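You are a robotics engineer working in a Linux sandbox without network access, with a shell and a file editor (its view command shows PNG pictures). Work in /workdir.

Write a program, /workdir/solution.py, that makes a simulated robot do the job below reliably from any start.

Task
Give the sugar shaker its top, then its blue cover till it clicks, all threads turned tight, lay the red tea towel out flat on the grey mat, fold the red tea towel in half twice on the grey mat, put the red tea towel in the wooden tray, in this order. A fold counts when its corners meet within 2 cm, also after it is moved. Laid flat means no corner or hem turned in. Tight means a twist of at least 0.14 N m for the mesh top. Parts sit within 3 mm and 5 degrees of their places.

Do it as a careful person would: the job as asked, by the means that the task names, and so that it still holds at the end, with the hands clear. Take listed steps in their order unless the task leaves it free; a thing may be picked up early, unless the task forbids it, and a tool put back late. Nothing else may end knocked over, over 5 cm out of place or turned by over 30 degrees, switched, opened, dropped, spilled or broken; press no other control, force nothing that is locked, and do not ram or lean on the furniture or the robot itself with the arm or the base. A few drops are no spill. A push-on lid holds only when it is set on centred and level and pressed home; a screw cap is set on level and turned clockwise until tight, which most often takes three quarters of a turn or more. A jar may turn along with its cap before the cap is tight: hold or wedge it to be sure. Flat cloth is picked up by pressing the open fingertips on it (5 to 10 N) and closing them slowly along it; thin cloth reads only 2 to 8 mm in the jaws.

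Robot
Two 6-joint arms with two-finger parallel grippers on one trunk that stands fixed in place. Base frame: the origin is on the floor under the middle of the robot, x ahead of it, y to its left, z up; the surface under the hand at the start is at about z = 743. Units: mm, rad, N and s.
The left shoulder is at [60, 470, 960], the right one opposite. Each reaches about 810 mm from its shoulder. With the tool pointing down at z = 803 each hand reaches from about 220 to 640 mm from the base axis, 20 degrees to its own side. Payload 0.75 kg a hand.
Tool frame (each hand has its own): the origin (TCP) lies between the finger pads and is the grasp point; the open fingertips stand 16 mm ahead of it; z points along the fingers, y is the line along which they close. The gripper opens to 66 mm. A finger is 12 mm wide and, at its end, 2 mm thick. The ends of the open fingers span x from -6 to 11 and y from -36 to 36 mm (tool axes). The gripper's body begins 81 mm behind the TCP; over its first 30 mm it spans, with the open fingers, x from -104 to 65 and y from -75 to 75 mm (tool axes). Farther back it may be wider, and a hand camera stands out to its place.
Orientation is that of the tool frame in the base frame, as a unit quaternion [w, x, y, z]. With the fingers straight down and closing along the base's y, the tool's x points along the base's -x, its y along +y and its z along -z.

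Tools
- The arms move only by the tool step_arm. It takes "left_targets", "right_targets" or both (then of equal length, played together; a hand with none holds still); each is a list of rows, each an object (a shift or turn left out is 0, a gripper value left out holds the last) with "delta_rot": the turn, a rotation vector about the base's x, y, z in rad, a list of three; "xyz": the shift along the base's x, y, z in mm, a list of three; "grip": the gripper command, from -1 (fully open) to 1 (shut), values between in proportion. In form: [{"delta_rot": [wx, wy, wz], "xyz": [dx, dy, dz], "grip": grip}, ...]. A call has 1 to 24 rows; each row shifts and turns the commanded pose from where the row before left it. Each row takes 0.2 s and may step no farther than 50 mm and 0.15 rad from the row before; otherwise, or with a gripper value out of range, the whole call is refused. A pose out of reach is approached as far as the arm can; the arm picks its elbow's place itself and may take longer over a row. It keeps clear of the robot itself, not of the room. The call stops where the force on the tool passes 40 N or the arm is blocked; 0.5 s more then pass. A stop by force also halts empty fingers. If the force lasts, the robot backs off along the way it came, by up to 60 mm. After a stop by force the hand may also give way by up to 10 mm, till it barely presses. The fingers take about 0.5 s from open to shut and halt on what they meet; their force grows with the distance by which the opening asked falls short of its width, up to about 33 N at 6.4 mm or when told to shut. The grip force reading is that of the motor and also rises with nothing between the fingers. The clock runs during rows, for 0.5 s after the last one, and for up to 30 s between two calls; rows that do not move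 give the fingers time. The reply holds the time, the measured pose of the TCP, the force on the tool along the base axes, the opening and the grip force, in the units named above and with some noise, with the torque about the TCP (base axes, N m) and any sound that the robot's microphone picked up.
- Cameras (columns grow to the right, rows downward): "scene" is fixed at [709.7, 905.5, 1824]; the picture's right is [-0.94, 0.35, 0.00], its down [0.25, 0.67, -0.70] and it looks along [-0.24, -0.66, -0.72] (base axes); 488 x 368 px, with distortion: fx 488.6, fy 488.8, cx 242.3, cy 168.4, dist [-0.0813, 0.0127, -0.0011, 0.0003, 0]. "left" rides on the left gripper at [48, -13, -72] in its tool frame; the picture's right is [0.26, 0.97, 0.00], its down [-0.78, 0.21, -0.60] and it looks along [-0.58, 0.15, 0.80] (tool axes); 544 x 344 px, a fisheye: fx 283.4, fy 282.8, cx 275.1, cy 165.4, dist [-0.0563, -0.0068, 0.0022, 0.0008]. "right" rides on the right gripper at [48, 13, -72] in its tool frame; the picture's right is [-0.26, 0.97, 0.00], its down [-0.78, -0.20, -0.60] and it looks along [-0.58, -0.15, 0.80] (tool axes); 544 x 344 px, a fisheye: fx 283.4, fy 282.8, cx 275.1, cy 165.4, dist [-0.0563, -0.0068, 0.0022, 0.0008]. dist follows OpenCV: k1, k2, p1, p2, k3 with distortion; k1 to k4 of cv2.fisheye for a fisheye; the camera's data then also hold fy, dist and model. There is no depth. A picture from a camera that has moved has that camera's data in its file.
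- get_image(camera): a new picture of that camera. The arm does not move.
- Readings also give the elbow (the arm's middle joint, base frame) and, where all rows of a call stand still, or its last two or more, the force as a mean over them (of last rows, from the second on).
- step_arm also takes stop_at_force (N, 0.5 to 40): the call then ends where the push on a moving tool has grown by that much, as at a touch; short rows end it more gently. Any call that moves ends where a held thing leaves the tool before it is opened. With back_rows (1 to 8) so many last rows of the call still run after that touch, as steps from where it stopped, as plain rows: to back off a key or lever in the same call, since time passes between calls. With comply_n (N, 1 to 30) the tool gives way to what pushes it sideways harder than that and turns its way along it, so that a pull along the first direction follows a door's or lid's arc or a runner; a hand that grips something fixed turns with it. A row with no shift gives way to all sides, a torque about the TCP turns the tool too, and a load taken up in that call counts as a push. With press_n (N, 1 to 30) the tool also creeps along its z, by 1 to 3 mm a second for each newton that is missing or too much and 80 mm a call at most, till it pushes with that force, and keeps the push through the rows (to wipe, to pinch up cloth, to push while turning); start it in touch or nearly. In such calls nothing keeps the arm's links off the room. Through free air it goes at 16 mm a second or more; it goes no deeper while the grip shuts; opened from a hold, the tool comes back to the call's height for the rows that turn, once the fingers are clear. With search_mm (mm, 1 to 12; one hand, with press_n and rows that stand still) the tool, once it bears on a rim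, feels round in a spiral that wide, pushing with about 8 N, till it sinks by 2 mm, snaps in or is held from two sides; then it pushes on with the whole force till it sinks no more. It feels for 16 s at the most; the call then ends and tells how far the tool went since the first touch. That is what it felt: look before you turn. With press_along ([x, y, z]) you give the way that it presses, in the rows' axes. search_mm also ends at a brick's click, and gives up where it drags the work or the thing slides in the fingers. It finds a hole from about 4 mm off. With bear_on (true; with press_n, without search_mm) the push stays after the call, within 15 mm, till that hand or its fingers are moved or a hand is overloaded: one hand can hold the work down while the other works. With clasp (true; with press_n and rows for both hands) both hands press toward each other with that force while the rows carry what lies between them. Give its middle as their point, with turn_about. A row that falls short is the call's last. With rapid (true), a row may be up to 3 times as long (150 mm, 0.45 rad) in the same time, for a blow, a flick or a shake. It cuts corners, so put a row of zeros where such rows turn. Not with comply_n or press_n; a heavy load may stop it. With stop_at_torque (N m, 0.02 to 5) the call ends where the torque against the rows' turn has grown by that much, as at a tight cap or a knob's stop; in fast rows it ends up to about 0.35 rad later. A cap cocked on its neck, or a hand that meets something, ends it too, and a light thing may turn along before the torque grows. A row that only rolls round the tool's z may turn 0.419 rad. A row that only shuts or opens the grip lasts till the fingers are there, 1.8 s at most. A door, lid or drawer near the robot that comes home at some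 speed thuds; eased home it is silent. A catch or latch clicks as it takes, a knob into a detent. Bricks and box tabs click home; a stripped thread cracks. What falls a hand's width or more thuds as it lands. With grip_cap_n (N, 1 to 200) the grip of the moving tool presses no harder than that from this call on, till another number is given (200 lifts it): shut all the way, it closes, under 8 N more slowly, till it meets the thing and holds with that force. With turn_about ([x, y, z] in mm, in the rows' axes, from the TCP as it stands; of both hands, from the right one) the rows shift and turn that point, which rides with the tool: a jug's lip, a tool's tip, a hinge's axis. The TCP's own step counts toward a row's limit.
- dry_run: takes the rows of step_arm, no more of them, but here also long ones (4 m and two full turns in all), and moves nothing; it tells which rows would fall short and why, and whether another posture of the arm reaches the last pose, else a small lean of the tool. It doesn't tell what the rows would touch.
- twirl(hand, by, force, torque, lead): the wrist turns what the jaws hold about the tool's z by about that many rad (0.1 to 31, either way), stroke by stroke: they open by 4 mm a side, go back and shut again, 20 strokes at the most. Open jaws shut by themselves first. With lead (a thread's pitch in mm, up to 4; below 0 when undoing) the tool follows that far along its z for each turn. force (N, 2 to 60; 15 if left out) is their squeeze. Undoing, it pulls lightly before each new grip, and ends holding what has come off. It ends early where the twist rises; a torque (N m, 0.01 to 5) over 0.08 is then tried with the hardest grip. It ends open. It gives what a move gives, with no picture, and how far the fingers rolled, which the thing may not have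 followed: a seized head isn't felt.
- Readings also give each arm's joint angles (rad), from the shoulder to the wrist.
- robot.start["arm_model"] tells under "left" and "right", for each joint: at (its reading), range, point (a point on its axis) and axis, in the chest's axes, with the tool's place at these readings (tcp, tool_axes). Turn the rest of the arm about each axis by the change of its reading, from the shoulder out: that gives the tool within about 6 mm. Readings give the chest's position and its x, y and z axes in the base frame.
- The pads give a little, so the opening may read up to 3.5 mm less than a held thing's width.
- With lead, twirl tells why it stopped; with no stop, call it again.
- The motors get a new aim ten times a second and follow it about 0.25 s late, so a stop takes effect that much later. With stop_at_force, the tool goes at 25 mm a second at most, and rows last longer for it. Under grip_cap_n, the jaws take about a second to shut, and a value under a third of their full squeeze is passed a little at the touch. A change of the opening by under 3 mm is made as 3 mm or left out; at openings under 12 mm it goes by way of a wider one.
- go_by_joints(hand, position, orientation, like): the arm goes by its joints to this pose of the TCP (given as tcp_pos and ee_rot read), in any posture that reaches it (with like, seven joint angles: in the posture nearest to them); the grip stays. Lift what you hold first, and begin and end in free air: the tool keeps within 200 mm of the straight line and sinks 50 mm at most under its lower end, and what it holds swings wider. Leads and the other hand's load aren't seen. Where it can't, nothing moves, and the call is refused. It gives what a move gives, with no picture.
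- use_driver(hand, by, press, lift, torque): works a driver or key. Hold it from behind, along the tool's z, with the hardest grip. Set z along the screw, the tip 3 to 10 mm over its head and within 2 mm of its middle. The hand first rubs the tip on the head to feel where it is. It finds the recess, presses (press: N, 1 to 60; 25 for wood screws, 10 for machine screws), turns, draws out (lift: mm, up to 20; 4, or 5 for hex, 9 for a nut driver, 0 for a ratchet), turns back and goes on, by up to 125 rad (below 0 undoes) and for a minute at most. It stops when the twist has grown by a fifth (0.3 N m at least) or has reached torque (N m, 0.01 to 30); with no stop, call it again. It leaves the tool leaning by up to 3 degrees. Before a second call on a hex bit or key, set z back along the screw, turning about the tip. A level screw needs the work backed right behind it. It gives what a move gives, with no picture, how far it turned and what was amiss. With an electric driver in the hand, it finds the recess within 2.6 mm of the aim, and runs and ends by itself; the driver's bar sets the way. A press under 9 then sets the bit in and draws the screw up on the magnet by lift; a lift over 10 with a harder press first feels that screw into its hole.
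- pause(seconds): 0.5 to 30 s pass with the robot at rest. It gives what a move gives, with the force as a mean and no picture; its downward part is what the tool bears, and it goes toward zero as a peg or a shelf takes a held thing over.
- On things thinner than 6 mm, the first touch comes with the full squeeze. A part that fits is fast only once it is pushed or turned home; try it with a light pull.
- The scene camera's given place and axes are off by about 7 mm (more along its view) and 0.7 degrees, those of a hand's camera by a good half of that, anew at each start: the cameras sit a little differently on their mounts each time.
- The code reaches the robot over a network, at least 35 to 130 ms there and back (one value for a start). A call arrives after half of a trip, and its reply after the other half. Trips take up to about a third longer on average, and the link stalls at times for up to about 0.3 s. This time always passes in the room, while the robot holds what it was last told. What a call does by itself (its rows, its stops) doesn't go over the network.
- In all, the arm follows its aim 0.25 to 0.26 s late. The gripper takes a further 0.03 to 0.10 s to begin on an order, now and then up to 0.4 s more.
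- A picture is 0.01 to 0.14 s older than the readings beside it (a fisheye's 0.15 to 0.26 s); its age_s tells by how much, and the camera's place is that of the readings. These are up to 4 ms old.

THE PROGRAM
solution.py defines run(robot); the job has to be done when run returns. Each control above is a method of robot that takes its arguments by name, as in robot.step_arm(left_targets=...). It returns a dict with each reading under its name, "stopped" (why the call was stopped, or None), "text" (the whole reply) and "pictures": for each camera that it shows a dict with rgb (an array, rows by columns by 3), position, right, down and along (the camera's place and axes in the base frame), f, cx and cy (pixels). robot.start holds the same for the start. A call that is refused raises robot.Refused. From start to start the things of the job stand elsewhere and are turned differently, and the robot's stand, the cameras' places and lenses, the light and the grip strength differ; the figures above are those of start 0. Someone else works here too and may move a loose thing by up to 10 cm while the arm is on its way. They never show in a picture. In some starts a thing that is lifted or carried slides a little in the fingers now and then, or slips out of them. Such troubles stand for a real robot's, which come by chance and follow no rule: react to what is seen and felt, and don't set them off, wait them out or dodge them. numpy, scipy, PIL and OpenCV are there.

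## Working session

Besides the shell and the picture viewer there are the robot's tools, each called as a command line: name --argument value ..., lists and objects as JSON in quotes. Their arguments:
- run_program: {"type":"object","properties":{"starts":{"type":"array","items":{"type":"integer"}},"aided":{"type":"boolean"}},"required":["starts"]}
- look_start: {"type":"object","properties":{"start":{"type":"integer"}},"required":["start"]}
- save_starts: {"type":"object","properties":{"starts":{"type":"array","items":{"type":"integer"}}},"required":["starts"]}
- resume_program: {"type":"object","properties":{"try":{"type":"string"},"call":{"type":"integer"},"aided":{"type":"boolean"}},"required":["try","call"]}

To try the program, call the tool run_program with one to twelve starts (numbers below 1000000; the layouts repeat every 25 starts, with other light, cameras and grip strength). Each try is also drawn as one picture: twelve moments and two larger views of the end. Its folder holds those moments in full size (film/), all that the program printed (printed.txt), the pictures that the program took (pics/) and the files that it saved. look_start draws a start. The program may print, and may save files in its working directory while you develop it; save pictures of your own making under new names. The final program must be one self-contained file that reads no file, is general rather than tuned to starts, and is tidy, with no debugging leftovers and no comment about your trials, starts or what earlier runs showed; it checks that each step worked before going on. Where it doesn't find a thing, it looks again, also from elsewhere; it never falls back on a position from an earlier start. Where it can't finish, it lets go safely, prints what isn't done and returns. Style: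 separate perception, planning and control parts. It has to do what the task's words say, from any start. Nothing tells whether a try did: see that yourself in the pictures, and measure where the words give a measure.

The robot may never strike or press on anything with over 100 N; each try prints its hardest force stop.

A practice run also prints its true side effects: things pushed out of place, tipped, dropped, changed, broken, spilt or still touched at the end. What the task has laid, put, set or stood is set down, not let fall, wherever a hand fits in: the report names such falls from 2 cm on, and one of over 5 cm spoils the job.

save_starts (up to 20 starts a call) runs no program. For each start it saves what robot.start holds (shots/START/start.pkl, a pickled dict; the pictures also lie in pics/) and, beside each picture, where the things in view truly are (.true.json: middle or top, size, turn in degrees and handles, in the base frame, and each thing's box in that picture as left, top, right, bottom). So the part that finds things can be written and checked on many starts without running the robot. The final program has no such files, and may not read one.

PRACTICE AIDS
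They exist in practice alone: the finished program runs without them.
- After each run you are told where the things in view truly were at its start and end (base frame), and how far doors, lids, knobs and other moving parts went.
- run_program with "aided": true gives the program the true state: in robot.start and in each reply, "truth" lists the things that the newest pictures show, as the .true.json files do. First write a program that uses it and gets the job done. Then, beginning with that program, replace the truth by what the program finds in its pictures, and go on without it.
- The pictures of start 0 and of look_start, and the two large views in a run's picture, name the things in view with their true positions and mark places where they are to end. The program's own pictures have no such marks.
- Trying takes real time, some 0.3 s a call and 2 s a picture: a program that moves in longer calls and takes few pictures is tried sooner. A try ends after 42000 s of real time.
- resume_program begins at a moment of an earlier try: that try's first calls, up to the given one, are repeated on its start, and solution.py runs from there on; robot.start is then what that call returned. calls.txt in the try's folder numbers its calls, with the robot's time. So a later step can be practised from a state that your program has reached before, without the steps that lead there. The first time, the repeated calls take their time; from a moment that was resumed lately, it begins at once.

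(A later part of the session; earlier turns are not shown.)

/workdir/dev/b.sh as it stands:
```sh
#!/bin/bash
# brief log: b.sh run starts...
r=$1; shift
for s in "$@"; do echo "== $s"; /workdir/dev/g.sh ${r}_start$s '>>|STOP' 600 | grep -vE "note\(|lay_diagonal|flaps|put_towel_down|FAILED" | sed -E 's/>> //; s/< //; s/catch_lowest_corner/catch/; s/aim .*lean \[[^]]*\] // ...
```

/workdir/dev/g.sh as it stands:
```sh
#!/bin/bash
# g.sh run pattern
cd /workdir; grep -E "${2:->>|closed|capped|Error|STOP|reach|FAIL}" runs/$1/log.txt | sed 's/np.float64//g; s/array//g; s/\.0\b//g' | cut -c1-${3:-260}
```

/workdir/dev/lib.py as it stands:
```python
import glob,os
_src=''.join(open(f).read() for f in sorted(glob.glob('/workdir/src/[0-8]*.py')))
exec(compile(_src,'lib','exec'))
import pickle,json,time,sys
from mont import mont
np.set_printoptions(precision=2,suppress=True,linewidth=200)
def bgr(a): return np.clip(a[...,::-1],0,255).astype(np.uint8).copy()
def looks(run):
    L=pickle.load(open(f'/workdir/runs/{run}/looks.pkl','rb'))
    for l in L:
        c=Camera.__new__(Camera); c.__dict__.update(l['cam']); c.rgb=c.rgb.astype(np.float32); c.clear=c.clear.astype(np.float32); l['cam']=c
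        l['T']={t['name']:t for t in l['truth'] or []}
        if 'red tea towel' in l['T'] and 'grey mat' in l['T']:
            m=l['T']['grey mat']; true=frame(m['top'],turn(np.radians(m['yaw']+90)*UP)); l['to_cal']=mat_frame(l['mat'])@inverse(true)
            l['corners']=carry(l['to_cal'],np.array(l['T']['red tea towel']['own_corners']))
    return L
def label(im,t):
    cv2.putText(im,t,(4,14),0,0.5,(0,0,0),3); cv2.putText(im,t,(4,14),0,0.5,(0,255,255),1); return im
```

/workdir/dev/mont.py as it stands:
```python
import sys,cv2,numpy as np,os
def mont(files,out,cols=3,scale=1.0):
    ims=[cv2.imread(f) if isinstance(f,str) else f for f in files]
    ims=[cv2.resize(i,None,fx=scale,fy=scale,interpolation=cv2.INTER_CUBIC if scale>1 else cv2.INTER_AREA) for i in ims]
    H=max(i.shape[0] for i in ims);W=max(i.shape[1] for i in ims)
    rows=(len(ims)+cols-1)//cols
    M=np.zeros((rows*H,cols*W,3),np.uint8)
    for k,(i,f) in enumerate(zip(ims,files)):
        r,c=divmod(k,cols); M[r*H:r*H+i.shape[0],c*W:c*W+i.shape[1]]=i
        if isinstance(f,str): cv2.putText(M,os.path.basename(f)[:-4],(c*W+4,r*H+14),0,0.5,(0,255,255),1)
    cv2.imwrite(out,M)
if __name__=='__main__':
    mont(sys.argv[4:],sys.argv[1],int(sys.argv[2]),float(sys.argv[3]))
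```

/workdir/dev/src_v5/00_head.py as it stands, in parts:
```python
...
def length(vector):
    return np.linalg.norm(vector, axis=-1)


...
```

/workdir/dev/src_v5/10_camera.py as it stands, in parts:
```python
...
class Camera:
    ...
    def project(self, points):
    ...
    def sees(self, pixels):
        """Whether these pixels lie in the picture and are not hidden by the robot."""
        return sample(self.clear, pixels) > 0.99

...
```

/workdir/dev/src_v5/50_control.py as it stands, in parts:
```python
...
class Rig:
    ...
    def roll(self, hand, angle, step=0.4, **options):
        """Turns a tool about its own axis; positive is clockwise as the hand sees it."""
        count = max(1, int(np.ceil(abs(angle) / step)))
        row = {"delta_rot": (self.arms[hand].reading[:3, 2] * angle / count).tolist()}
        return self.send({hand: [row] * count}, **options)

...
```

View /workdir/view/a.png

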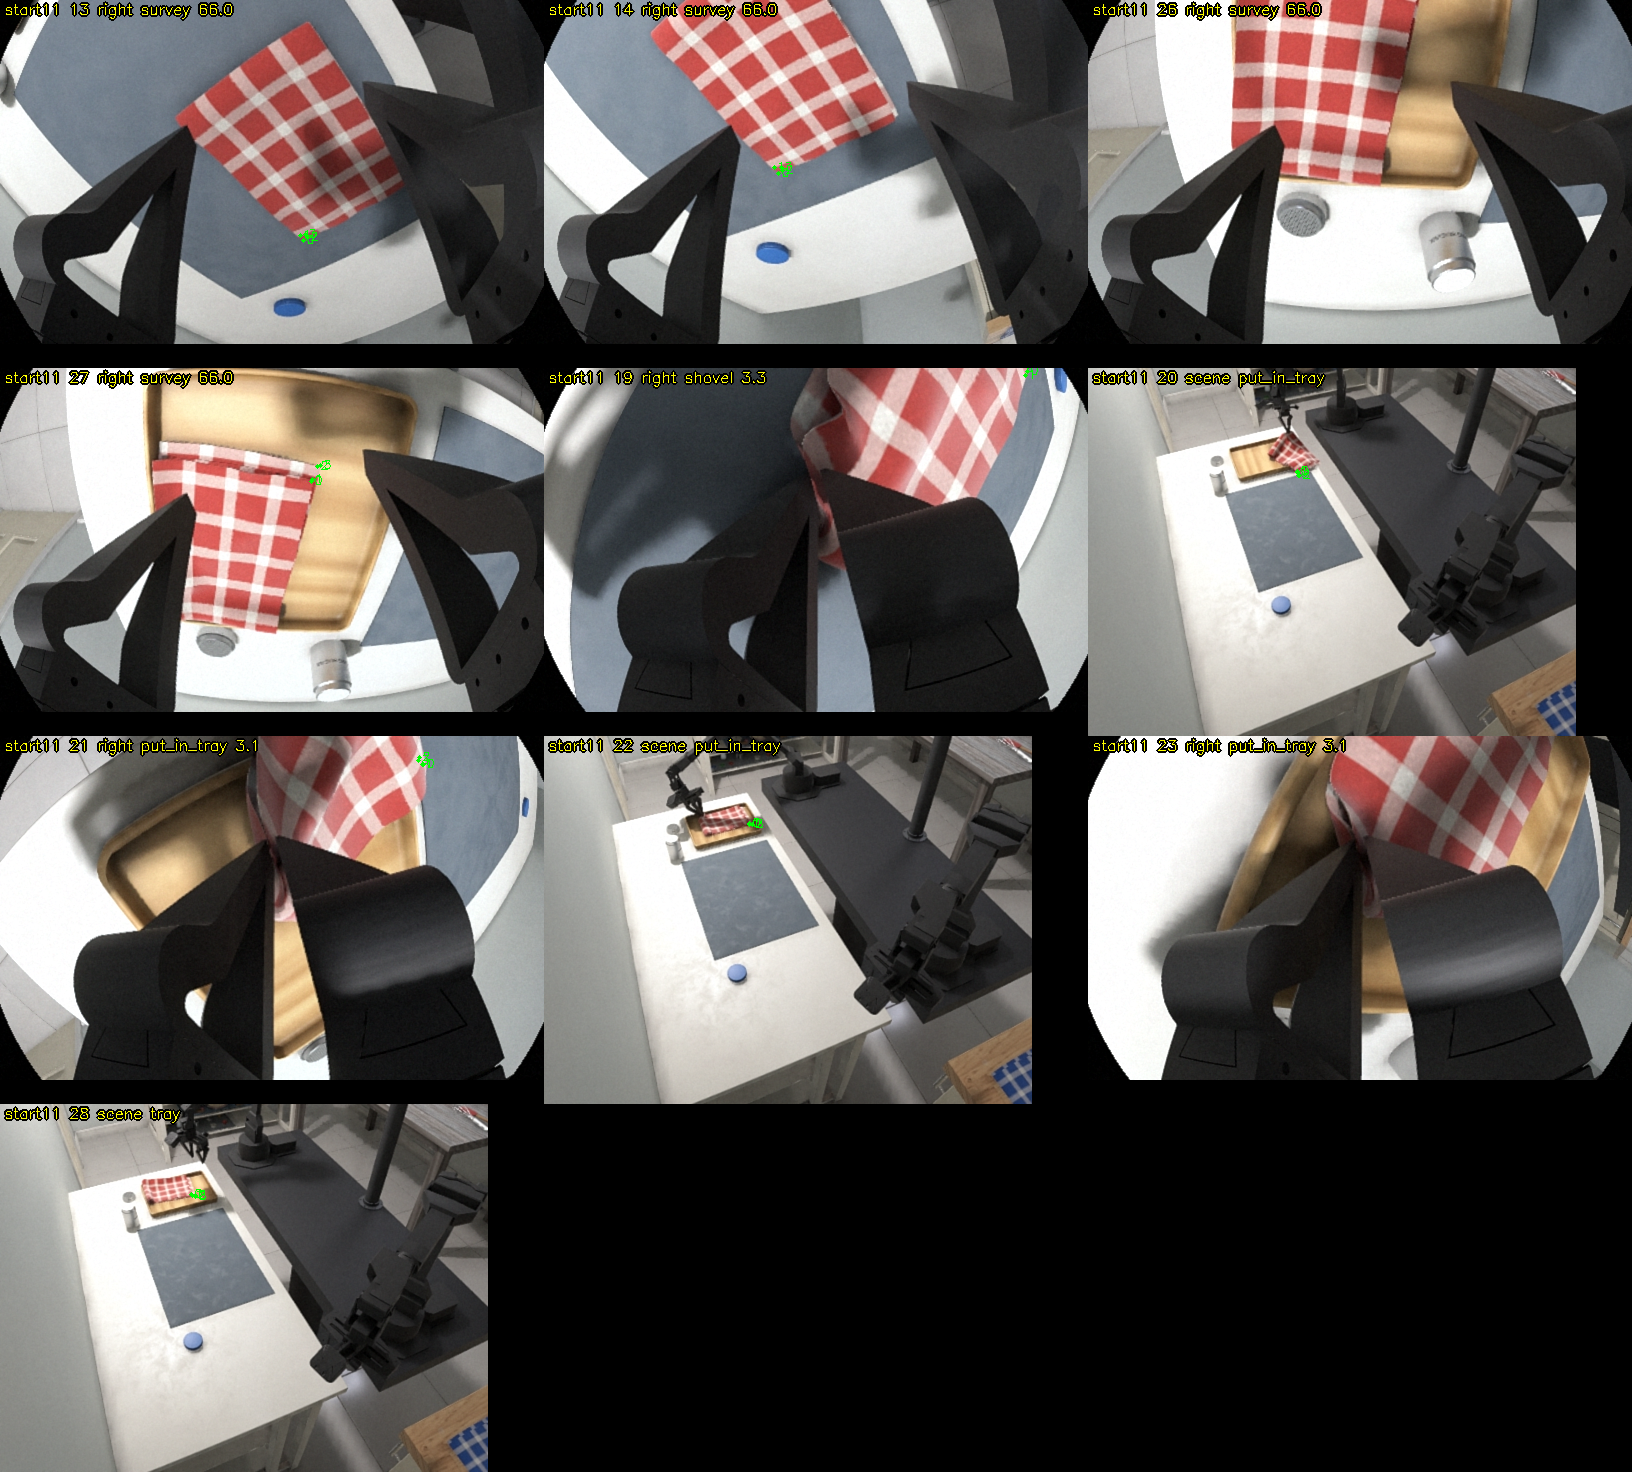

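```bash
cd /workdir && W=120 dev/b.sh 041 $(ls runs | grep '^041_' | sed 's/.*start//' | sort -n) | grep -vE "carried|take_strip|take_crease" | cut -c1-120
```

```text
== 0
39 pinch l:w7 c0@76
58 catch span 312 l:w3.9 c2@66 r:w2 c0@30
80 catch span 470 l:w1.6 c2@33 r:w1.6 c0@29
103 pinch l:w1.6 c2@37 r:w2.3 c1@18
117 SURVEY miss 7 dent 6 [5,2,6,0] [[276,269],[403,410]] [272,407,276,413] top 755 open 0.98 spread 496.7
117 FLAT
125 pinch l:w2.3 c2@121 r:w2 c0@121
134 SURVEY  [2,3,1,5] [[133,137],[406,393]] [3,409,2,407] top 765 open 0.5 spread 409
134 STRIP
144 pinch r:w4.3 c1@210
165 SURVEY  [3,8,11,4] [[205,210],[139,122]] [14,33,8,21] top 772 open 0.27 spread 33.2
165 PACKET
179 pinch r:w8.2 c1@172
196 SURVEY  [4,5,90,90] [[239,211],[88,170]] [87,39,95,39] top 788 open 0.27 spread 97.3
196 !! the folded towel does not lie square
214 pinch r:w1.6 c2@67
234 catch span 354 l:w1.2 c1@19 r:w1.6 c3@139
256 catch span 471 l:w1.2 c1@17 r:w2 c3@20
277 pinch l:w2 c0@11 r:w2 c3@19
292 SURVEY miss 12 dent 17 [2,1,1,3] [[267,265],[395,409]] [271,412,266,396] top 758 open 0.93 spread 488.1
== 1
39 pinch l:w3.2 c0@72
59 catch span 335 l:w2.8 c2@71 r:w1.6 c0@35
81 catch span 478 l:w1.6 c2@28 r:w1.6 c0@25
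114 catch span 475 l:w2 c2@30 r:w1.6 c0@26
149 catch span 474 l:w2 c2@33 r:w1.6 c0@26
183 catch span 467 l:w1.6 c2@29 r:w2 c0@22
204 pinch l:w1.6 c2@29 r:w2.4 c1@17
219 SURVEY miss 6 dent 7 [6,2,2,2] [[269,271],[410,410]] [272,408,271,413] top 755 open 0.97 spread 495.3
219 FLAT
224    . STOP (left hand): the held thing left the tool; the commanded pose is now the measured one
227 pinch l:w2.4 c3@121 r:w2.4 c1@122
236 SURVEY  [5,5,9,6] [[133,139],[408,398]] [36,410,3,411] top 762 open 0.5 spread 413.6
236 STRIP
246 pinch r:w2.4 c0@192
259 !! the fingers did not get both layers of the folded towel
280 pinch l:w2 c1@174
== 2
39 pinch l:w3.8 c0@75
58 catch span 314 l:w3.8 c2@51 r:w2 c0@38
80 catch span 480 l:w1.2 c2@23 r:w2 c0@39
101 pinch l:w1.2 c2@22 r:w1.7 c1@16
116 SURVEY miss 26 dent 17 [2,14,2,3] [[276,245],[389,411]] [248,359,278,413] top 754 open 0.96 spread 491.9
124 pinch l:w2.6 c3@17 r:w2.3 c0@17
136 SURVEY miss 21 dent 24 [5,31,0,2] [[271,268],[395,397]] [252,379,274,399] top 758 open 0.96 spread 502.2
144 pinch l:w2 c3@20 r:w2.6 c0@19
158 SURVEY miss 28 dent 20 [6,10,1,1] [[275,289],[373,399]] [261,379,280,401] top 760 open 0.95 spread 501.3
166 pinch l:w2.3 c3@21 r:w2 c0@17
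179 SURVEY miss 21 dent 18 [4,17,0,1] [[276,286],[384,396]] [264,388,281,399] top 757 open 0.97 spread 501.8
187 pinch l:w2.3 c3@21 r:w2 c0@16
200 SURVEY miss 20 dent 14 [5,18,2,0] [[271,287],[384,410]] [264,389,277,410] top 756 open 0.98 spread 504.9
208 pinch l:w2.3 c3@19 r:w2 c0@17
220 SURVEY miss 24 dent 19 [4,18,2,2] [[275,284],[379,402]] [258,385,280,404] top 757 open 0.97 spread 501.3
228 pinch l:w2.6 c3@19 r:w2.3 c0@17
240 SURVEY miss 20 dent 24 [4,17,1,1] [[272,288],[384,393]] [263,390,277,395] top 757 open 0.97 spread 499.2
240 !! the towel did not come to lie flat
260 pinch r:w2.3 c1@183
279 catch span 242 l:w2 c0@20 r:w2 c1@178
== 3
40 pinch l:w3 c0@77
59 catch span 319 l:w3 c2@87 r:w1.8 c0@23
81 catch span 483 l:w1.8 c2@27 r:w1.5 c0@15
105 pinch l:w2.4 c3@20 r:w1.2 c0@17
120 SURVEY miss 9 dent 8 [17,7,4,5] [[275,269],[400,412]] [271,414,267,397] top 757 open 0.99 spread 498.1
126 !! the fingers closed without the towel
146    . STOP (right hand): the held thing left the tool; the commanded pose is now the measured one
147 !! the fingers closed without the towel
163 !! the fingers closed without the towel
179 !! the fingers closed without the towel
198 !! the fingers closed without the towel
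== 4
39 pinch l:w4.2 c0@78
58 catch span 315 l:w4 c2@91 r:w1.5 c0@26
80 catch span 481 l:w1.8 c2@32 r:w1.3 c0@23
101 pinch l:w1.8 c2@32 r:w2.4 c1@13
116 SURVEY miss 4 dent 8 [7,3,6,5] [[276,278],[407,411]] [280,409,279,413] top 751 open 0.97 spread 499.7
116 FLAT
124 pinch l:w2.4 c3@122 r:w2.6 c0@122
133 SURVEY  [3,5,11,4] [[135,139],[411,395]] [2,413,10,414] top 753 open 0.51 spread 414.1
133 STRIP
143 pinch r:w3.1 c1@209
164 SURVEY  [1,6,100,12] [[221,186],[93,175]] [19,58,49,104] top 793 open 0.26 spread 105.7
164 !! the folded towel does not lie square
182 pinch r:w11 c1@39
201 catch span 306 l:w1.8 c1@26 r:w10.1 c3@141
223 catch span 479 l:w1.8 c1@24 r:w1.8 c3@26
245 pinch l:w2.2 c0@18 r:w1.8 c3@25
259 SURVEY miss 5 dent 10 [3,6,5,2] [[277,276],[406,408]] [276,411,281,408] top 755 open 0.98 spread 499.8
259 FLAT
269 pinch l:w2.6 c1@115 r:w2.6 c3@122
279 SURVEY  [9,3,4,6] [[140,138],[410,404]] [54,375,6,411] top 760 open 0.51 spread 411.1
279 STRIP
== 5
39 pinch l:w2.9 c0@59
58 catch span 318 l:w2.4 c2@85 r:w1.8 c0@37
80 catch span 466 l:w1.8 c2@26 r:w1.3 c0@24
113 catch span 474 l:w1.8 c2@24 r:w1.3 c0@26
146 catch span 475 l:w1.3 c2@25 r:w1.3 c0@27
167 pinch l:w1.3 c2@22 r:w2 c1@12
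182 SURVEY miss 42 dent 49 [1,25,2,4] [[271,249],[350,410]] [245,326,273,410] top 764 open 0.86 spread 474.5
190 pinch l:w2.2 c3@16 r:w2.2 c0@17
202 SURVEY miss 28 dent 21 [3,16,2,3] [[274,270],[376,392]] [236,379,278,392] top 756 open 0.95 spread 490.6
210 pinch l:w2.2 c3@22 r:w2.4 c0@18
223 SURVEY miss 20 dent 17 [1,15,3,2] [[268,277],[385,404]] [257,386,272,403] top 756 open 0.96 spread 497.3
231 pinch l:w2 c3@20 r:w2.2 c0@18
243 SURVEY miss 19 dent 15 [2,14,1,2] [[274,281],[383,410]] [258,386,277,409] top 756 open 0.98 spread 497.8
254 pinch l:w1.5 c3@12 r:w2.2 c0@18
256    . STOP (left hand): the held thing left the tool; the commanded pose is now the measured one
256 !! the towel slipped out of the fingers
278 pinch r:w2.2 c1@21
== 6
39 pinch l:w4.2 c0@71
58 catch span 310 l:w3.5 c2@48 r:w1.9 c0@31
80 catch span 473 l:w1.9 c2@54 r:w1.6 c0@29
101 pinch l:w1.9 c2@46 r:w2.2 c1@13
116 SURVEY miss 29 dent 24 [4,1,6,3] [[231,267],[386,408]] [268,389,199,410] top 764 open 0.91 spread 474.1
124 pinch l:w2.6 c3@22 r:w2.2 c0@17
137 SURVEY miss 4 dent 5 [7,1,4,5] [[278,279],[413,405]] [280,416,282,406] top 752 open 0.99 spread 499.8
137 FLAT
145 pinch l:w2.6 c3@124 r:w2.6 c0@119
154 SURVEY  [5,2,13,4] [[133,143],[413,398]] [6,415,4,414] top 755 open 0.51 spread 416.1
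154 STRIP
164 pinch r:w3.2 c0@206
178 !! the fingers did not get both layers of the folded towel
196 pinch r:w3.2 c1@172
215 catch span 186 l:w4.2 c0@37 r:w3.2 c2@115
237 catch span 245 l:w3.5 c0@46 r:w1.9 c2@85
260 catch span 337 l:w1.6 c0@29 r:w1.6 c2@156
== 7
39 pinch l:w3.9 c0@77
60 catch span 305 l:w3.6 c2@78 r:w1.8 c0@23
82 catch span 489 l:w1.8 c2@28 r:w1.8 c0@20
103 pinch l:w1.8 c2@28 r:w2.7 c1@20
120 SURVEY miss 14 dent 15 [9,1,8,0] [[256,283],[411,409]] [282,412,265,412] top 762 open 0.97 spread 500.2
128 pinch l:w2.4 c3@24 r:w1.5 c0@14
140 SURVEY miss 19 dent 14 [2,4,3,7] [[278,259],[413,387]] [254,414,282,399] top 763 open 0.97 spread 491
148 pinch l:w2.1 c2@11 r:w2.4 c1@13
161 SURVEY miss 9 dent 10 [6,3,1,4] [[277,268],[399,406]] [270,399,284,409] top 754 open 0.97 spread 492.9
169 pinch l:w2.1 c3@21 r:w2.4 c0@21
181 SURVEY miss 6 dent 10 [7,2,3,2] [[270,279],[410,409]] [278,412,276,411] top 754 open 0.98 spread 498.7
181 FLAT
186    . STOP (right hand): the held thing left the tool; the commanded pose is now the measured one
189 pinch l:w2.4 c3@121 r:w2.4 c1@121
198 SURVEY  [3,2,14,3] [[130,141],[413,396]] [18,413,6,417] top 761 open 0.51 spread 417
198 STRIP
208 pinch r:w4.2 c1@217
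230 SURVEY  [7,6,13,8] [[196,191],[136,143]] [77,66,20,13] top 778 open 0.27 spread 77.3
230 PACKET
243 pinch r:w3.9 c1@119
260 SURVEY  [12,3,90,9] [[231,203],[121,137]] [11,56,66,2] top 775 open 0.29 spread 65.8
260 !! the folded towel does not lie square
275    . STOP (right hand): the held thing left the tool; the commanded pose is now the measured one
276 !! the fingers closed without the towel
294 pinch r:w1.8 c2@103
== 8
39 pinch l:w4.2 c0@77
58 catch span 308 l:w3.8 c2@83 r:w1.9 c0@30
80 catch span 470 l:w1.7 c2@33 r:w1.7 c0@28
101 pinch l:w1.7 c2@28 r:w2.5 c1@12
116 SURVEY miss 10 dent 10 [11,0,4,2] [[275,274],[393,411]] [275,397,279,411] top 758 open 0.97 spread 491.6
122 !! the fingers closed without the towel
145 pinch r:w2.1 c1@217
174 catch span 244 l:w1.7 c0@24 r:w2.1 c2@189
196 catch span 475 l:w1.7 c0@25 r:w1.9 c2@20
217 pinch l:w1.5 c0@15 r:w2.1 c3@15
233 SURVEY failed [209,237,283,374] top 773 open 0.69 spread 446.6
233 !! a corner of the towel is not where it was expected
253 pinch r:w2.1 c1@40
272 catch span 237 l:w1.5 c2@25 r:w1.9 c3@186
== 11
39 pinch l:w3.7 c0@58
58 catch span 321 l:w3.1 c2@47 r:w1.5 c0@27
80 catch span 472 l:w2 c2@26 r:w1.3 c0@25
101 pinch l:w2 c2@27 r:w2.4 c1@13
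117 SURVEY miss 6 dent 6 [7,3,7,2] [[269,279],[406,408]] [279,408,273,411] top 754 open 0.99 spread 495.2
117 FLAT
125 pinch l:w2.4 c3@117 r:w2.4 c0@122
134 SURVEY  [3,3,7,4] [[130,141],[410,395]] [2,411,3,414] top 752 open 0.51 spread 414
134 STRIP
144 pinch r:w6.2 c1@214
166 SURVEY  [7,6,6,16] [[203,189],[131,142]] [16,28,7,9] top 775 open 0.26 spread 28.1
166 PACKET
179 pinch r:w4.2 c1@170
196 SURVEY  [2,3,90,2] [[215,214],[131,143]] [2,26,38,13] top 769 open 0.27 spread 37.5
196 TRAY
210 pinch r:w3.3 c2@166
226 SURVEY  [0,6,90,1] [[211,234],[133,144]] [5,23,43,59] top 771 open 0.28 spread 59.2
226 !! the folded towel does not lie square
241    . STOP (right hand): the held thing left the tool; the commanded pose is now the measured one
242 !! the fingers closed without the towel
260 pinch r:w2 c2@86
280 catch span 355 l:w1.3 c0@33 r:w2 c2@93
302 catch span 470 l:w1.3 c0@23 r:w1.3 c2@30
== 13
41 pinch l:w3.3 c0@61
60 catch span 312 l:w3 c2@71 r:w1.5 c0@31
83 catch span 476 l:w2.1 c2@21 r:w1.5 c0@25
104 pinch l:w1.8 c2@21 r:w2.4 c1@17
121 SURVEY miss 9 dent 11 [6,2,3,3] [[266,271],[410,411]] [271,411,268,414] top 758 open 0.97 spread 497.6
129 pinch l:w2.4 c3@21 r:w1.8 c0@18
142 SURVEY miss 12 dent 10 [2,2,2,6] [[282,262],[409,397]] [267,411,286,397] top 760 open 0.97 spread 497.5
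151 pinch l:w2.1 c2@9 r:w2.4 c1@16
166 SURVEY miss 7 dent 10 [5,2,0,2] [[276,275],[404,409]] [278,407,281,410] top 753 open 0.98 spread 501
166 FLAT
174 pinch l:w2.7 c2@124 r:w2.4 c1@121
183 SURVEY  [2,1,13,5] [[136,140],[414,399]] [4,413,6,413] top 754 open 0.51 spread 415
183 STRIP
193 pinch r:w3.6 c1@208
207 !! the fingers did not get both layers of the folded towel
225 pinch r:w2.4 c1@189
244 catch span 287 l:w1.5 c0@17 r:w2.1 c2@144
266 catch span 479 l:w1.5 c0@15 r:w1.8 c2@30
287 pinch l:w1.5 c0@14 r:w1.8 c3@18
== 14
39 pinch l:w3.1 c0@76
58 catch span 338 l:w2.4 c2@66 r:w1.8 c0@27
63 !! the towel slipped out of the fingers
81 pinch r:w2.4 c3@26
100 catch span 256 l:w1 c2@43 r:w2.4 c0@148
122 catch span 462 l:w1 c2@42 r:w2.1 c0@15
124 !! the towel slipped out of the fingers
145 pinch r:w8.8 c2@27
165 catch span 329 l:w10.1 c3@36 r:w2.1 c1@123
190 catch span 449 l:w9.1 c3@39 r:w1.8 c1@27
211 pinch l:w9.8 c3@35 r:w2.4 c0@16
226 SURVEY miss 7 dent 7 [3,3,2,5] [[280,282],[422,410]] [283,412,281,413] top 751 open 1 spread 501
234 pinch l:w2.4 c2@19 r:w2.4 c1@14
246 SURVEY miss 8 dent 11 [3,3,2,3] [[277,274],[413,404]] [275,406,280,416] top 756 open 0.99 spread 504
246 FLAT
254 pinch l:w2.4 c3@121 r:w2.8 c0@122
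263 SURVEY  [2,5,2,5] [[140,141],[413,401]] [4,415,2,413] top 757 open 0.51 spread 415
263 STRIP
273 pinch r:w3.8 c0@206
286 !! the fingers did not get both layers of the folded towel
```

```bash
cd /workdir/dev && python3 - <<'E'
from lib import *
ims=[]
for run in ('041_start2','041_start5','041_start7','041_start13','041_start3','041_start8'):
    L=[l for l in looks(run) if l['tag']=='survey'][:16]
    for k in range(0,len(L),4):
        if k//4 not in ((0,1,3) if run[-1] in '25' else (0,1,2) if run[-1] in '7' else (0,)): continue
        # worst corner
        best=None
        l=L[k]; c=l['corners']; s=length(c-np.roll(c,-1,0)); ideal=np.where(s>320,410,280); bad=(ideal-s)+np.roll(ideal-s,1); i=bad.argmax()
        for l in L[k:k+4]:
            u=l['cam'].project(c[i][None])[0]
            sc=length(u-[272,120])+1000*(not l['cam'].sees(u[None])[0])
            if best is None or sc<best[0]: best=(sc,l,u)
        _,l,u=best; im=bgr(l['cam'].rgb); cv2.circle(im,tuple(u.round().astype(int)),1,(0,255,0),-1)
        crop=cv2.getRectSubPix(im,(130,130),tuple(map(float,u))); ims.append(label(cv2.resize(crop,None,fx=3,fy=3,interpolation=cv2.INTER_CUBIC),f"{run[4:]} {k//4} c{i} z{c[i][2]:.0f} {c[i][:2].round()}"))
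mont(ims,'/workdir/view/a.png',4,1.0)
E
```

```text
(no output)
```

View /workdir/view/a.png

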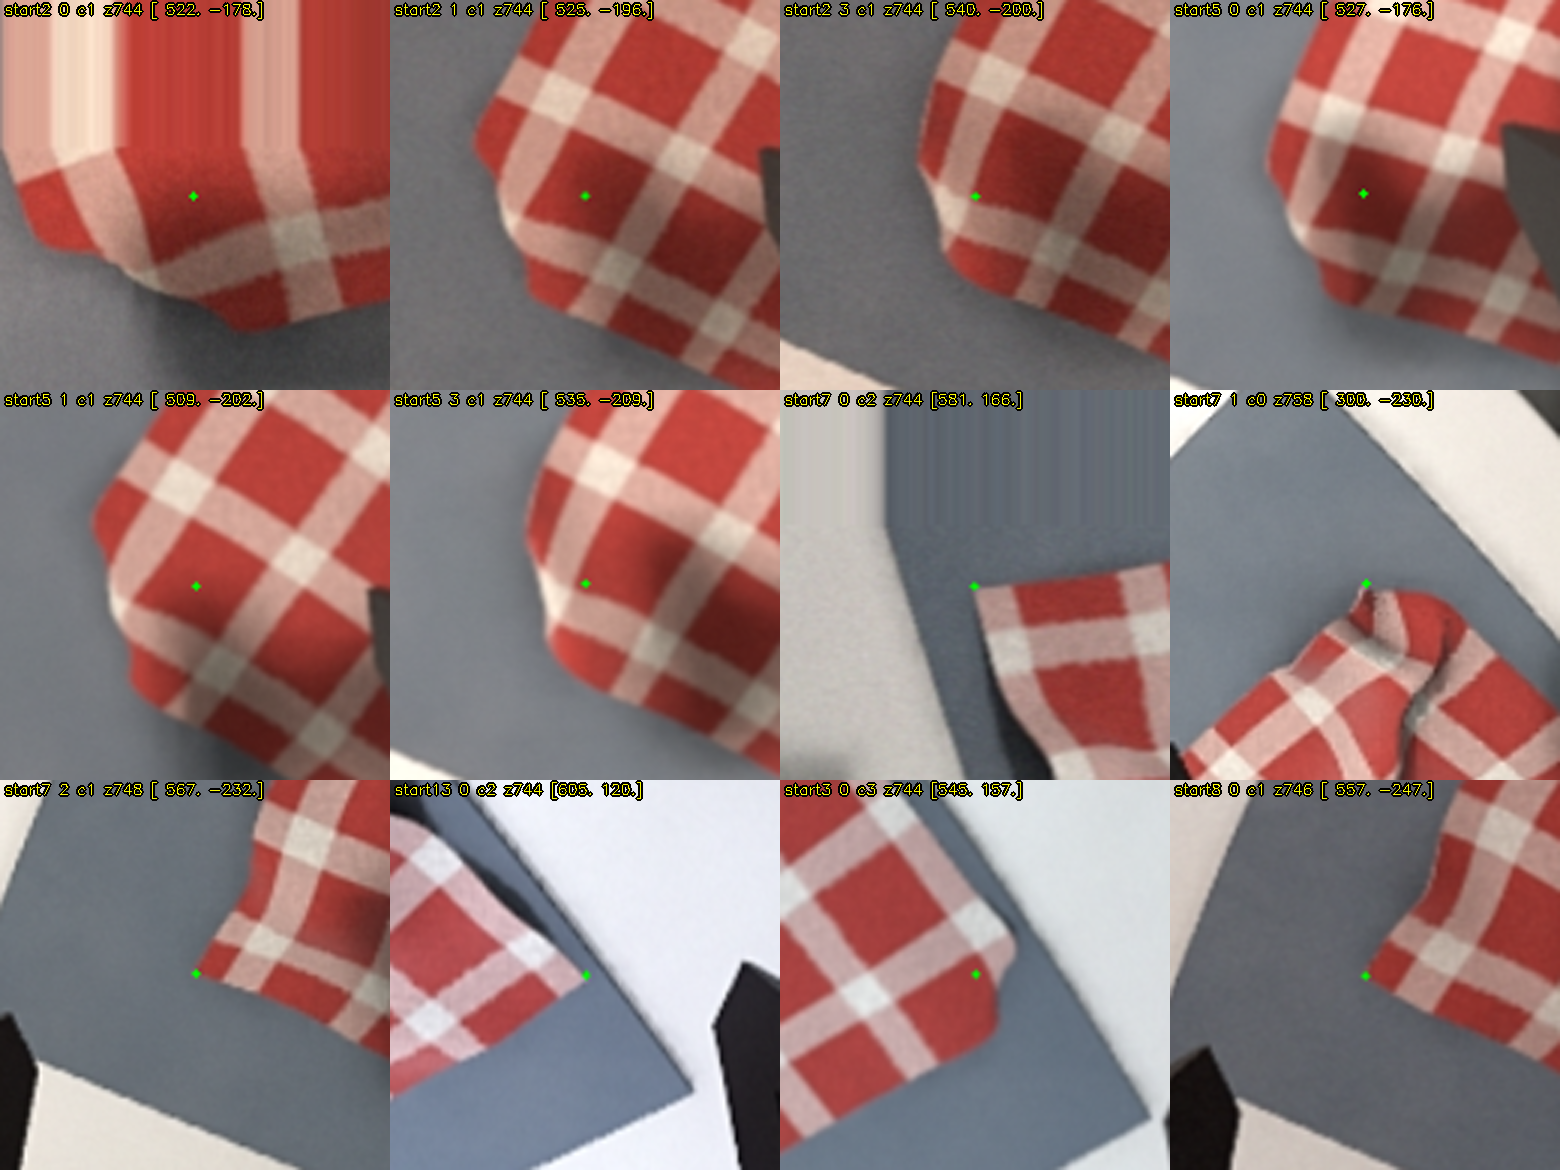

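```bash
cd /workdir && sed -n '/^def fold_lengthwise/,/^def [a-z]*_[a-z]*(/p' dev/src_v5/74_fold.py | head -50; sed -n '/^def persist/,/^def /p' src/65_shaker.py; sed -n '/^def assemble_shaker/,$p' src/65_shaker.py; grep -n "def upright" -A8 src/65_shaker.py; cat dev/s5.py | tail -20; cat dev/names.py
```

```text
def fold_lengthwise(rig, corners):
    """Lifts the flat towel by the middles of its short hems and lays it down doubled; gives the strip's corners."""
    place, poses = towel_place(rig), {}
    for hand, arm in rig.arms.items():
        far, near = corners[1, hand].tip, corners[-1, hand].tip
        along = heading(far - near)
        poses[hand] = pinch_pose(arm, (far + near) / 2 + 13 * level_direction(along - SIDE[hand] * np.pi / 2)[:2], along)
    pinch(rig, poses, 46.0)
    span = length(rig.arms["left"].tip - rig.arms["right"].tip)

    def station(x, height, tilt=0.0):
        return {hand: crosswise(arm, place, [x, SIDE[hand] * span / 2, height], -tilt) for hand, arm in rig.arms.items()}

    carry_cloth(rig, through(lifted(rig, HANDS, 58.0), station(25.0, 160.0), station(65.0, 160.0)), HANDS, speed=120.0, rest=3)
    carry_cloth(rig, through(station(80.0, 120.0), station(20.0, 90.0), station(-30.0, 50.0, 0.2), station(-80.0, 18.0, 0.4)),
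                HANDS, speed=100.0)
    rig.settle(station(-100.0, 8.0, 0.4), speed=80.0, tolerance=3.0)
    rig.hold_still(HANDS, [grip_for(14.0)])
    rig.move({hand: shifted(arm.pose, 70 * UP - 25 * AHEAD) for hand, arm in rig.arms.items()}, speed=80.0)
    corners = survey(rig, place, {hand: (-40, SIDE[hand] * 185) for hand in HANDS}).corners()
    short, long = side_lengths(corners)
    if np.any(np.abs(short - STRIP_WIDTH) > 22) or abs(long[0] - TOWEL_SIZE[1]) > 15 or long[1] < TOWEL_SIZE[1] - 45:
        raise Failure("the first fold did not come out square")
    return corners


def take_strip_middle(rig, arm, corners):
    """Raises a ridge of both layers beside the strip's fold, then takes that ridge by its middle."""
    hand, left, right = arm.hand, corners[1, "left"].tip, corners[1, "right"].tip
    along = heading(left - right)
    across = level_direction(along - np.pi / 2)[:2]
    middle = (left + right) / 2 - STRIP_WIDTH / 2 * across
    pinch(rig, {hand: pinch_pose(arm, middle - (STRIP_WIDTH / 2 - 26) * across, along)}, 62.0, 8.0)
    axes, floor = arm.pose, arm.tip[2]
    rig.move(lifted(rig, [hand], 18.0), speed=60.0, rest=2)
    for height in (RIDGE_HEIGHT(), 6.0, 4.0):
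        rig.hold_still([hand], [grip_for(46.0)])
        rig.settle({hand: arm.leaned(at_height(middle, floor + 20), axes)}, tolerance=3.0, speed=60.0)
        rig.move({hand: arm.leaned(at_height(middle, floor + height), axes)}, speed=40.0, rest=2)
        rig.hold_still([hand], [SHUT, None])
        if arm.opening > TWO_LAYERS:
            return
    raise Failure("the fingers did not get both layers of the folded towel")


def packet_place(rig):
def persist(rig, step, tries, recover=put_back):
    """Runs a step until it works; the step is told how many tries have failed."""
    for count in range(tries):
        try:
            return step(count)
        except Failure as failure:
            print("Setback:", failure)
            recover(rig)
            if count == tries - 1:
                raise


def fetch_part(rig, parts, goal, hints=()):
def assemble_shaker(rig):
    """Assembles the shaker on the mat and stands it where its can was found."""
    place = work_place(rig)
    _, can, home = fetch_part(rig, [CAN], place)

    def shaker(parts, foot, count):
        """Its uppermost part and that part's foot; after a setback it is looked for and brought back."""
        return fetch_part(rig, parts, place, [place])[:2] if count else (parts[0], foot)

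    try:
        top = persist(rig, lambda count: screw_on_top(rig, *shaker([CAN, TOP_ON_CAN], can, count),
                                                      [staging_place(rig, "right")] * (count > 0) + [home]), 4)
        persist(rig, lambda count: click_on_cover(rig, *shaker([TOP_ON_CAN, COVER_ON_TOP], top, count)), 4)
    finally:
        fetch_part(rig, [COVER_ON_TOP, TOP_ON_CAN, CAN], home, [place])
226:def upright(arm, point):
227-    return tool_pose(np.zeros(3), arm.bearing(point))
228-
229-
230-def return_part(rig, hand, part, seat, foot):
231-    """Takes a part that is held over the shaker back to where it stood."""
232-    arm = rig.arms[hand]
233-    if holds_part(arm):
234-        high = MAT_Z + COVER_ON_TOP.level + 40
def experiment(robot):
    rig = Rig(robot); calibrate(rig); save_cal(rig); state(rig, 'start', 'scene')
    assemble_shaker(rig); retire(rig, HANDS); state(rig, 'end', 'scene')
import symtable,builtins,sys
src=open('/workdir/solution.py').read(); t=symtable.symtable(src,'s','exec')
top={s.get_name() for s in t.get_symbols() if s.is_assigned() or s.is_imported() or s.is_namespace()}
def walk(b):
    for s in b.get_symbols():
        if s.is_global() and s.is_referenced() and s.get_name() not in top and not hasattr(builtins,s.get_name()): print('UNDEFINED',b.get_name(),s.get_name())
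    for c in b.get_children(): walk(c)
walk(t)
```

```bash
cd /workdir && for r in 040 041; do for d in runs/${r}_*; do grep -A12 ">> FLAT" $d/log.txt >/dev/null && awk '/>> FLAT/{f=1} f&&/SURVEY/{print FILENAME, $0; f=0}' $d/log.txt | sed -E 's/runs.//; s/.log.txt//; s/>> SURVEY.*TRUE//; s/top.*//'; done; done
```

```text
040_start0 [133 223s]  [[444, -231, 744], [447, -236, 746], [436, 174, 744], [405, 181, 744]] [6, 411, 32, 415] 
040_start10 [165 284s]  [[427, -246, 748], [432, -243, 744], [446, 167, 744], [447, 166, 745]] [7, 411, 2, 414] 
040_start19 [158 250s]  [[439, -190, 745], [437, -189, 744], [434, 224, 744], [437, 222, 745]] [2, 414, 4, 413] 
040_start4 [155 253s]  [[443, -247, 744], [443, -246, 745], [442, 166, 747], [436, 168, 744]] [1, 413, 7, 416] 
040_start8 [133 224s]  [[440, -242, 746], [443, -243, 748], [443, 173, 746], [439, 170, 744]] [4, 417, 5, 413] 
041_start0 [134 227s]  [[444, -237, 744], [446, -238, 746], [442, 170, 746], [442, 169, 744]] [3, 409, 2, 407] 
041_start1 [236 384s]  [[414, -181, 744], [450, -178, 744], [442, 231, 746], [440, 229, 744]] [36, 410, 3, 411] 
041_start11 [134 216s]  [[447, -246, 744], [446, -245, 746], [455, 165, 745], [453, 167, 744]] [2, 411, 3, 414] 
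041_start13 [183 292s]  [[490, -297, 744], [489, -295, 747], [496, 117, 746], [491, 115, 744]] [4, 413, 6, 413] 
041_start14 [263 440s]  [[439, -247, 745], [435, -247, 744], [442, 167, 747], [443, 165, 747]] [4, 415, 2, 413] 
041_start4 [133 223s]  [[440, -243, 744], [441, -242, 745], [441, 170, 753], [437, 170, 744]] [2, 413, 10, 414] 
041_start4 [279 464s]  [[438, 168, 744], [398, 131, 744], [440, -241, 744], [442, -242, 750]] [54, 375, 6, 411] 
041_start6 [154 256s]  [[444, -240, 744], [445, -242, 750], [441, 172, 746], [438, 173, 744]] [6, 415, 4, 414] 
041_start7 [198 330s]  [[448, -243, 744], [443, -241, 761], [447, 171, 745], [441, 173, 744]] [18, 413, 6, 417] 
```

```bash
cd /workdir && cp -r src dev/src_v6 && grep -n "robot\." src/*.py | cut -c1-170; sed -n 1,135p src/65_shaker.py
```

```text
src/10_camera.py:72:        """Whether these pixels lie in the picture and are not hidden by the robot."""
src/50_control.py:122:        self.robot, start = robot, robot.start
src/50_control.py:141:        return self.note(self.robot.pause(seconds=seconds))
src/50_control.py:147:        camera = Camera(self.robot.get_image(camera=name)["pictures"][name])
src/50_control.py:166:            reply = self.note(self.robot.step_arm(**targets, **options))
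src/50_control.py:227:        self.note(self.robot.go_by_joints(hand=hand, position=pose[:3, 3].tolist(), orientation=[w, x, y, z],

# ======================================================================================
# Planning: finding and moving the shaker's parts
# ======================================================================================

CARRY_HEIGHT = 30.0


def foot_at(rig, part, point):
    """The place of the part's foot when it stands at this point of the table or the mat."""
    local = carry(inverse(mat_frame(rig.calibration.mat)), at_height(point, 0))
    return at_height(point, part.level + (MAT_Z if np.all(np.abs(local[:2]) < MAT_SIZE / 2 + 10) else TABLE_Z))


def search_targets(rig, parts, hints):
    """Where to look for a part: the hints, what the scene camera suggests, then the rest of the table."""
    yield from hints
    retire(rig, HANDS)
    scene = rig.look("scene")
    for pair in zip(*(spot_part([scene], part, TABLE_AREA)[:2] for part in (TOP if parts[0] is CAN else parts[0], parts[0]))):
        yield from pair
    for x, y in itertools.product((660.0, 420.0), (-300.0, 300.0, -100.0, 100.0, -500.0, 500.0)):
        yield np.array([x, y, TABLE_Z])


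def find_part(rig, parts, hints):
    """Looks for one of the parts; gives which it is and the place of its foot."""
    searched = []
    for target in search_targets(rig, parts, hints):
        if any(length((target - done)[:2]) < 90 for done in searched):
            continue
        for _ in range(2):
            hand = nearest_hand(rig, target)
            if rig.arms[hand].distance(target) > 830:
                break
            searched.append(target)
            retire(rig, [other(hand)])
            rise(rig, [hand], 890.0)
            match = match_parts([look_down(rig, {hand: target}, 270.0, swing)[0] for swing in (-0.25, 0.25)], parts, target)
            if match is None:
                break
            part, target, sure = match
            if sure:
                return part, foot_at(rig, part, target)
    raise Failure(f"the {parts[0].name} was not found")


def measure_part(cameras, part, foot, spread=(4, 4, 1.5)):
    pose, score = fit_part(cameras, part, foot, spread)
    if score < GOOD_FIT:
        raise Failure(f"the {part.name} is not where it was")
    return pose


def grasp_pose(part, foot, axes):
    """The fingers on both sides of a part, their ends its grip depth below its top."""
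    axes = axes[:3, :3]
    pad, lowest = axes @ [min(5.0, 0.5 + 15 * abs(axes[2, 0])), 0.0, 9.0], (axes @ [10.0, 0.0, 15.5])[2]
    return frame(at_height(foot - pad, foot[2] + part.height - part.grip_depth - lowest), axes)


def holds_part(arm):
    return 50.0 < arm.opening < 58.0


def seat_in_hand(rig, hand, part, seat):
    """The place of a held part's foot in the tool's frame, measured anew, and its tilt."""
    if not holds_part(rig.arms[hand]):
        raise Failure(f"the {part.name} slipped out of the fingers")
    camera, tool = rig.look(hand, hide_arms=False), rig.arms[hand].pose
    pose = measure_part([camera], part, carry(tool, seat), (4, 4, 5, 0.04, 0.04))
    return carry(inverse(tool), pose[:3, 3]), np.arccos(pose[2, 2])


def close_on_part(rig, hand, part, foot, axes):
    """Centres the open fingers on the part between them and shuts them; gives its foot in the tool's frame."""
    arm = rig.arms[hand]
    foot = at_height(measure_part([rig.look(hand)], part, foot)[:3, 3], foot[2])
    if pose_gap(arm.pose, grasp_pose(part, foot, axes))[0] > 2.0:
        rig.settle({hand: grasp_pose(part, foot, axes)}, tolerance=2.0, speed=50.0)
    seat = carry(inverse(arm.pose), foot) * [1, 0, 1]
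    rig.hold_still([hand], [SHUT, None])
    if not holds_part(arm):
        raise Failure(f"the fingers missed the {part.name}")
    return seat


def grip_part(rig, hand, part, foot, axes, roll=0.0):
    """Takes hold of a part after close looks; gives the place of its foot in the tool's frame."""
    back = -axes[:3, 2]
    clear = part.grip_depth / back[2]
    rig.move({hand: shifted(grasp_pose(part, foot, axes), (clear + 70) * back)}, grip=OPEN, speed=240.0)
    if roll:
        rig.roll(hand, roll)
        axes = axes[:3, :3] @ turn(roll * UP)
    rig.move({hand: shifted(grasp_pose(part, foot, axes), (clear + 14) * back)}, speed=120.0, rest=3)
    foot = at_height(measure_part([rig.look(hand)], part, foot)[:3, 3], foot[2])
    pose = grasp_pose(part, foot, axes)
    rig.settle({hand: shifted(pose, (clear + 8) * back)}, speed=60.0)
    rig.move({hand: pose}, speed=60.0, rest=2)
    if pose_gap(rig.arms[hand].pose, pose)[0] > 7:
        raise Failure(f"the fingers did not get round the {part.name}")
    return close_on_part(rig, hand, part, foot, axes)


def holding(axes, seat, foot):
    """The pose with these axes that brings a held part's foot to a place."""
    return frame(foot - axes[:3, :3] @ seat, axes[:3, :3])


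def carry_part(rig, hand, part, route, **options):
    rig.move({hand: route}, **options)
    if not holds_part(rig.arms[hand]):
        raise Failure(f"the {part.name} slipped out of the fingers")


def release_part(rig, hand, part):
    arm = rig.arms[hand]
    rig.hold_still([hand], [OPEN])
    back = -arm.pose[:3, 2]
    rig.move({hand: shifted(arm.pose, (part.grip_depth / back[2] + 20) * back)}, speed=100.0, rest=2)


def set_down(rig, hand, part, seat, foot):
    axes = rig.arms[hand].pose
    rig.move({hand: holding(axes, seat, foot + 8 * UP)}, speed=80.0, rest=1)
    rig.move({hand: holding(axes, seat, foot - 1.5 * UP)}, speed=40.0, rest=2)
    release_part(rig, hand, part)


def carrying_route(rig, arm, part, foot, goal):
    """Three places, round what lies beside the mat, and the tool's axes at them, with the least lean that reaches them all."""
    near, far = sorted((foot, goal), key=lambda place: place[0])
    mat = rig.calibration.mat
    corner = np.array([min(far[0], mat[0] + 160), mat[1] + SIDE[arm.hand] * 205, max(near[2], far[2])])
```

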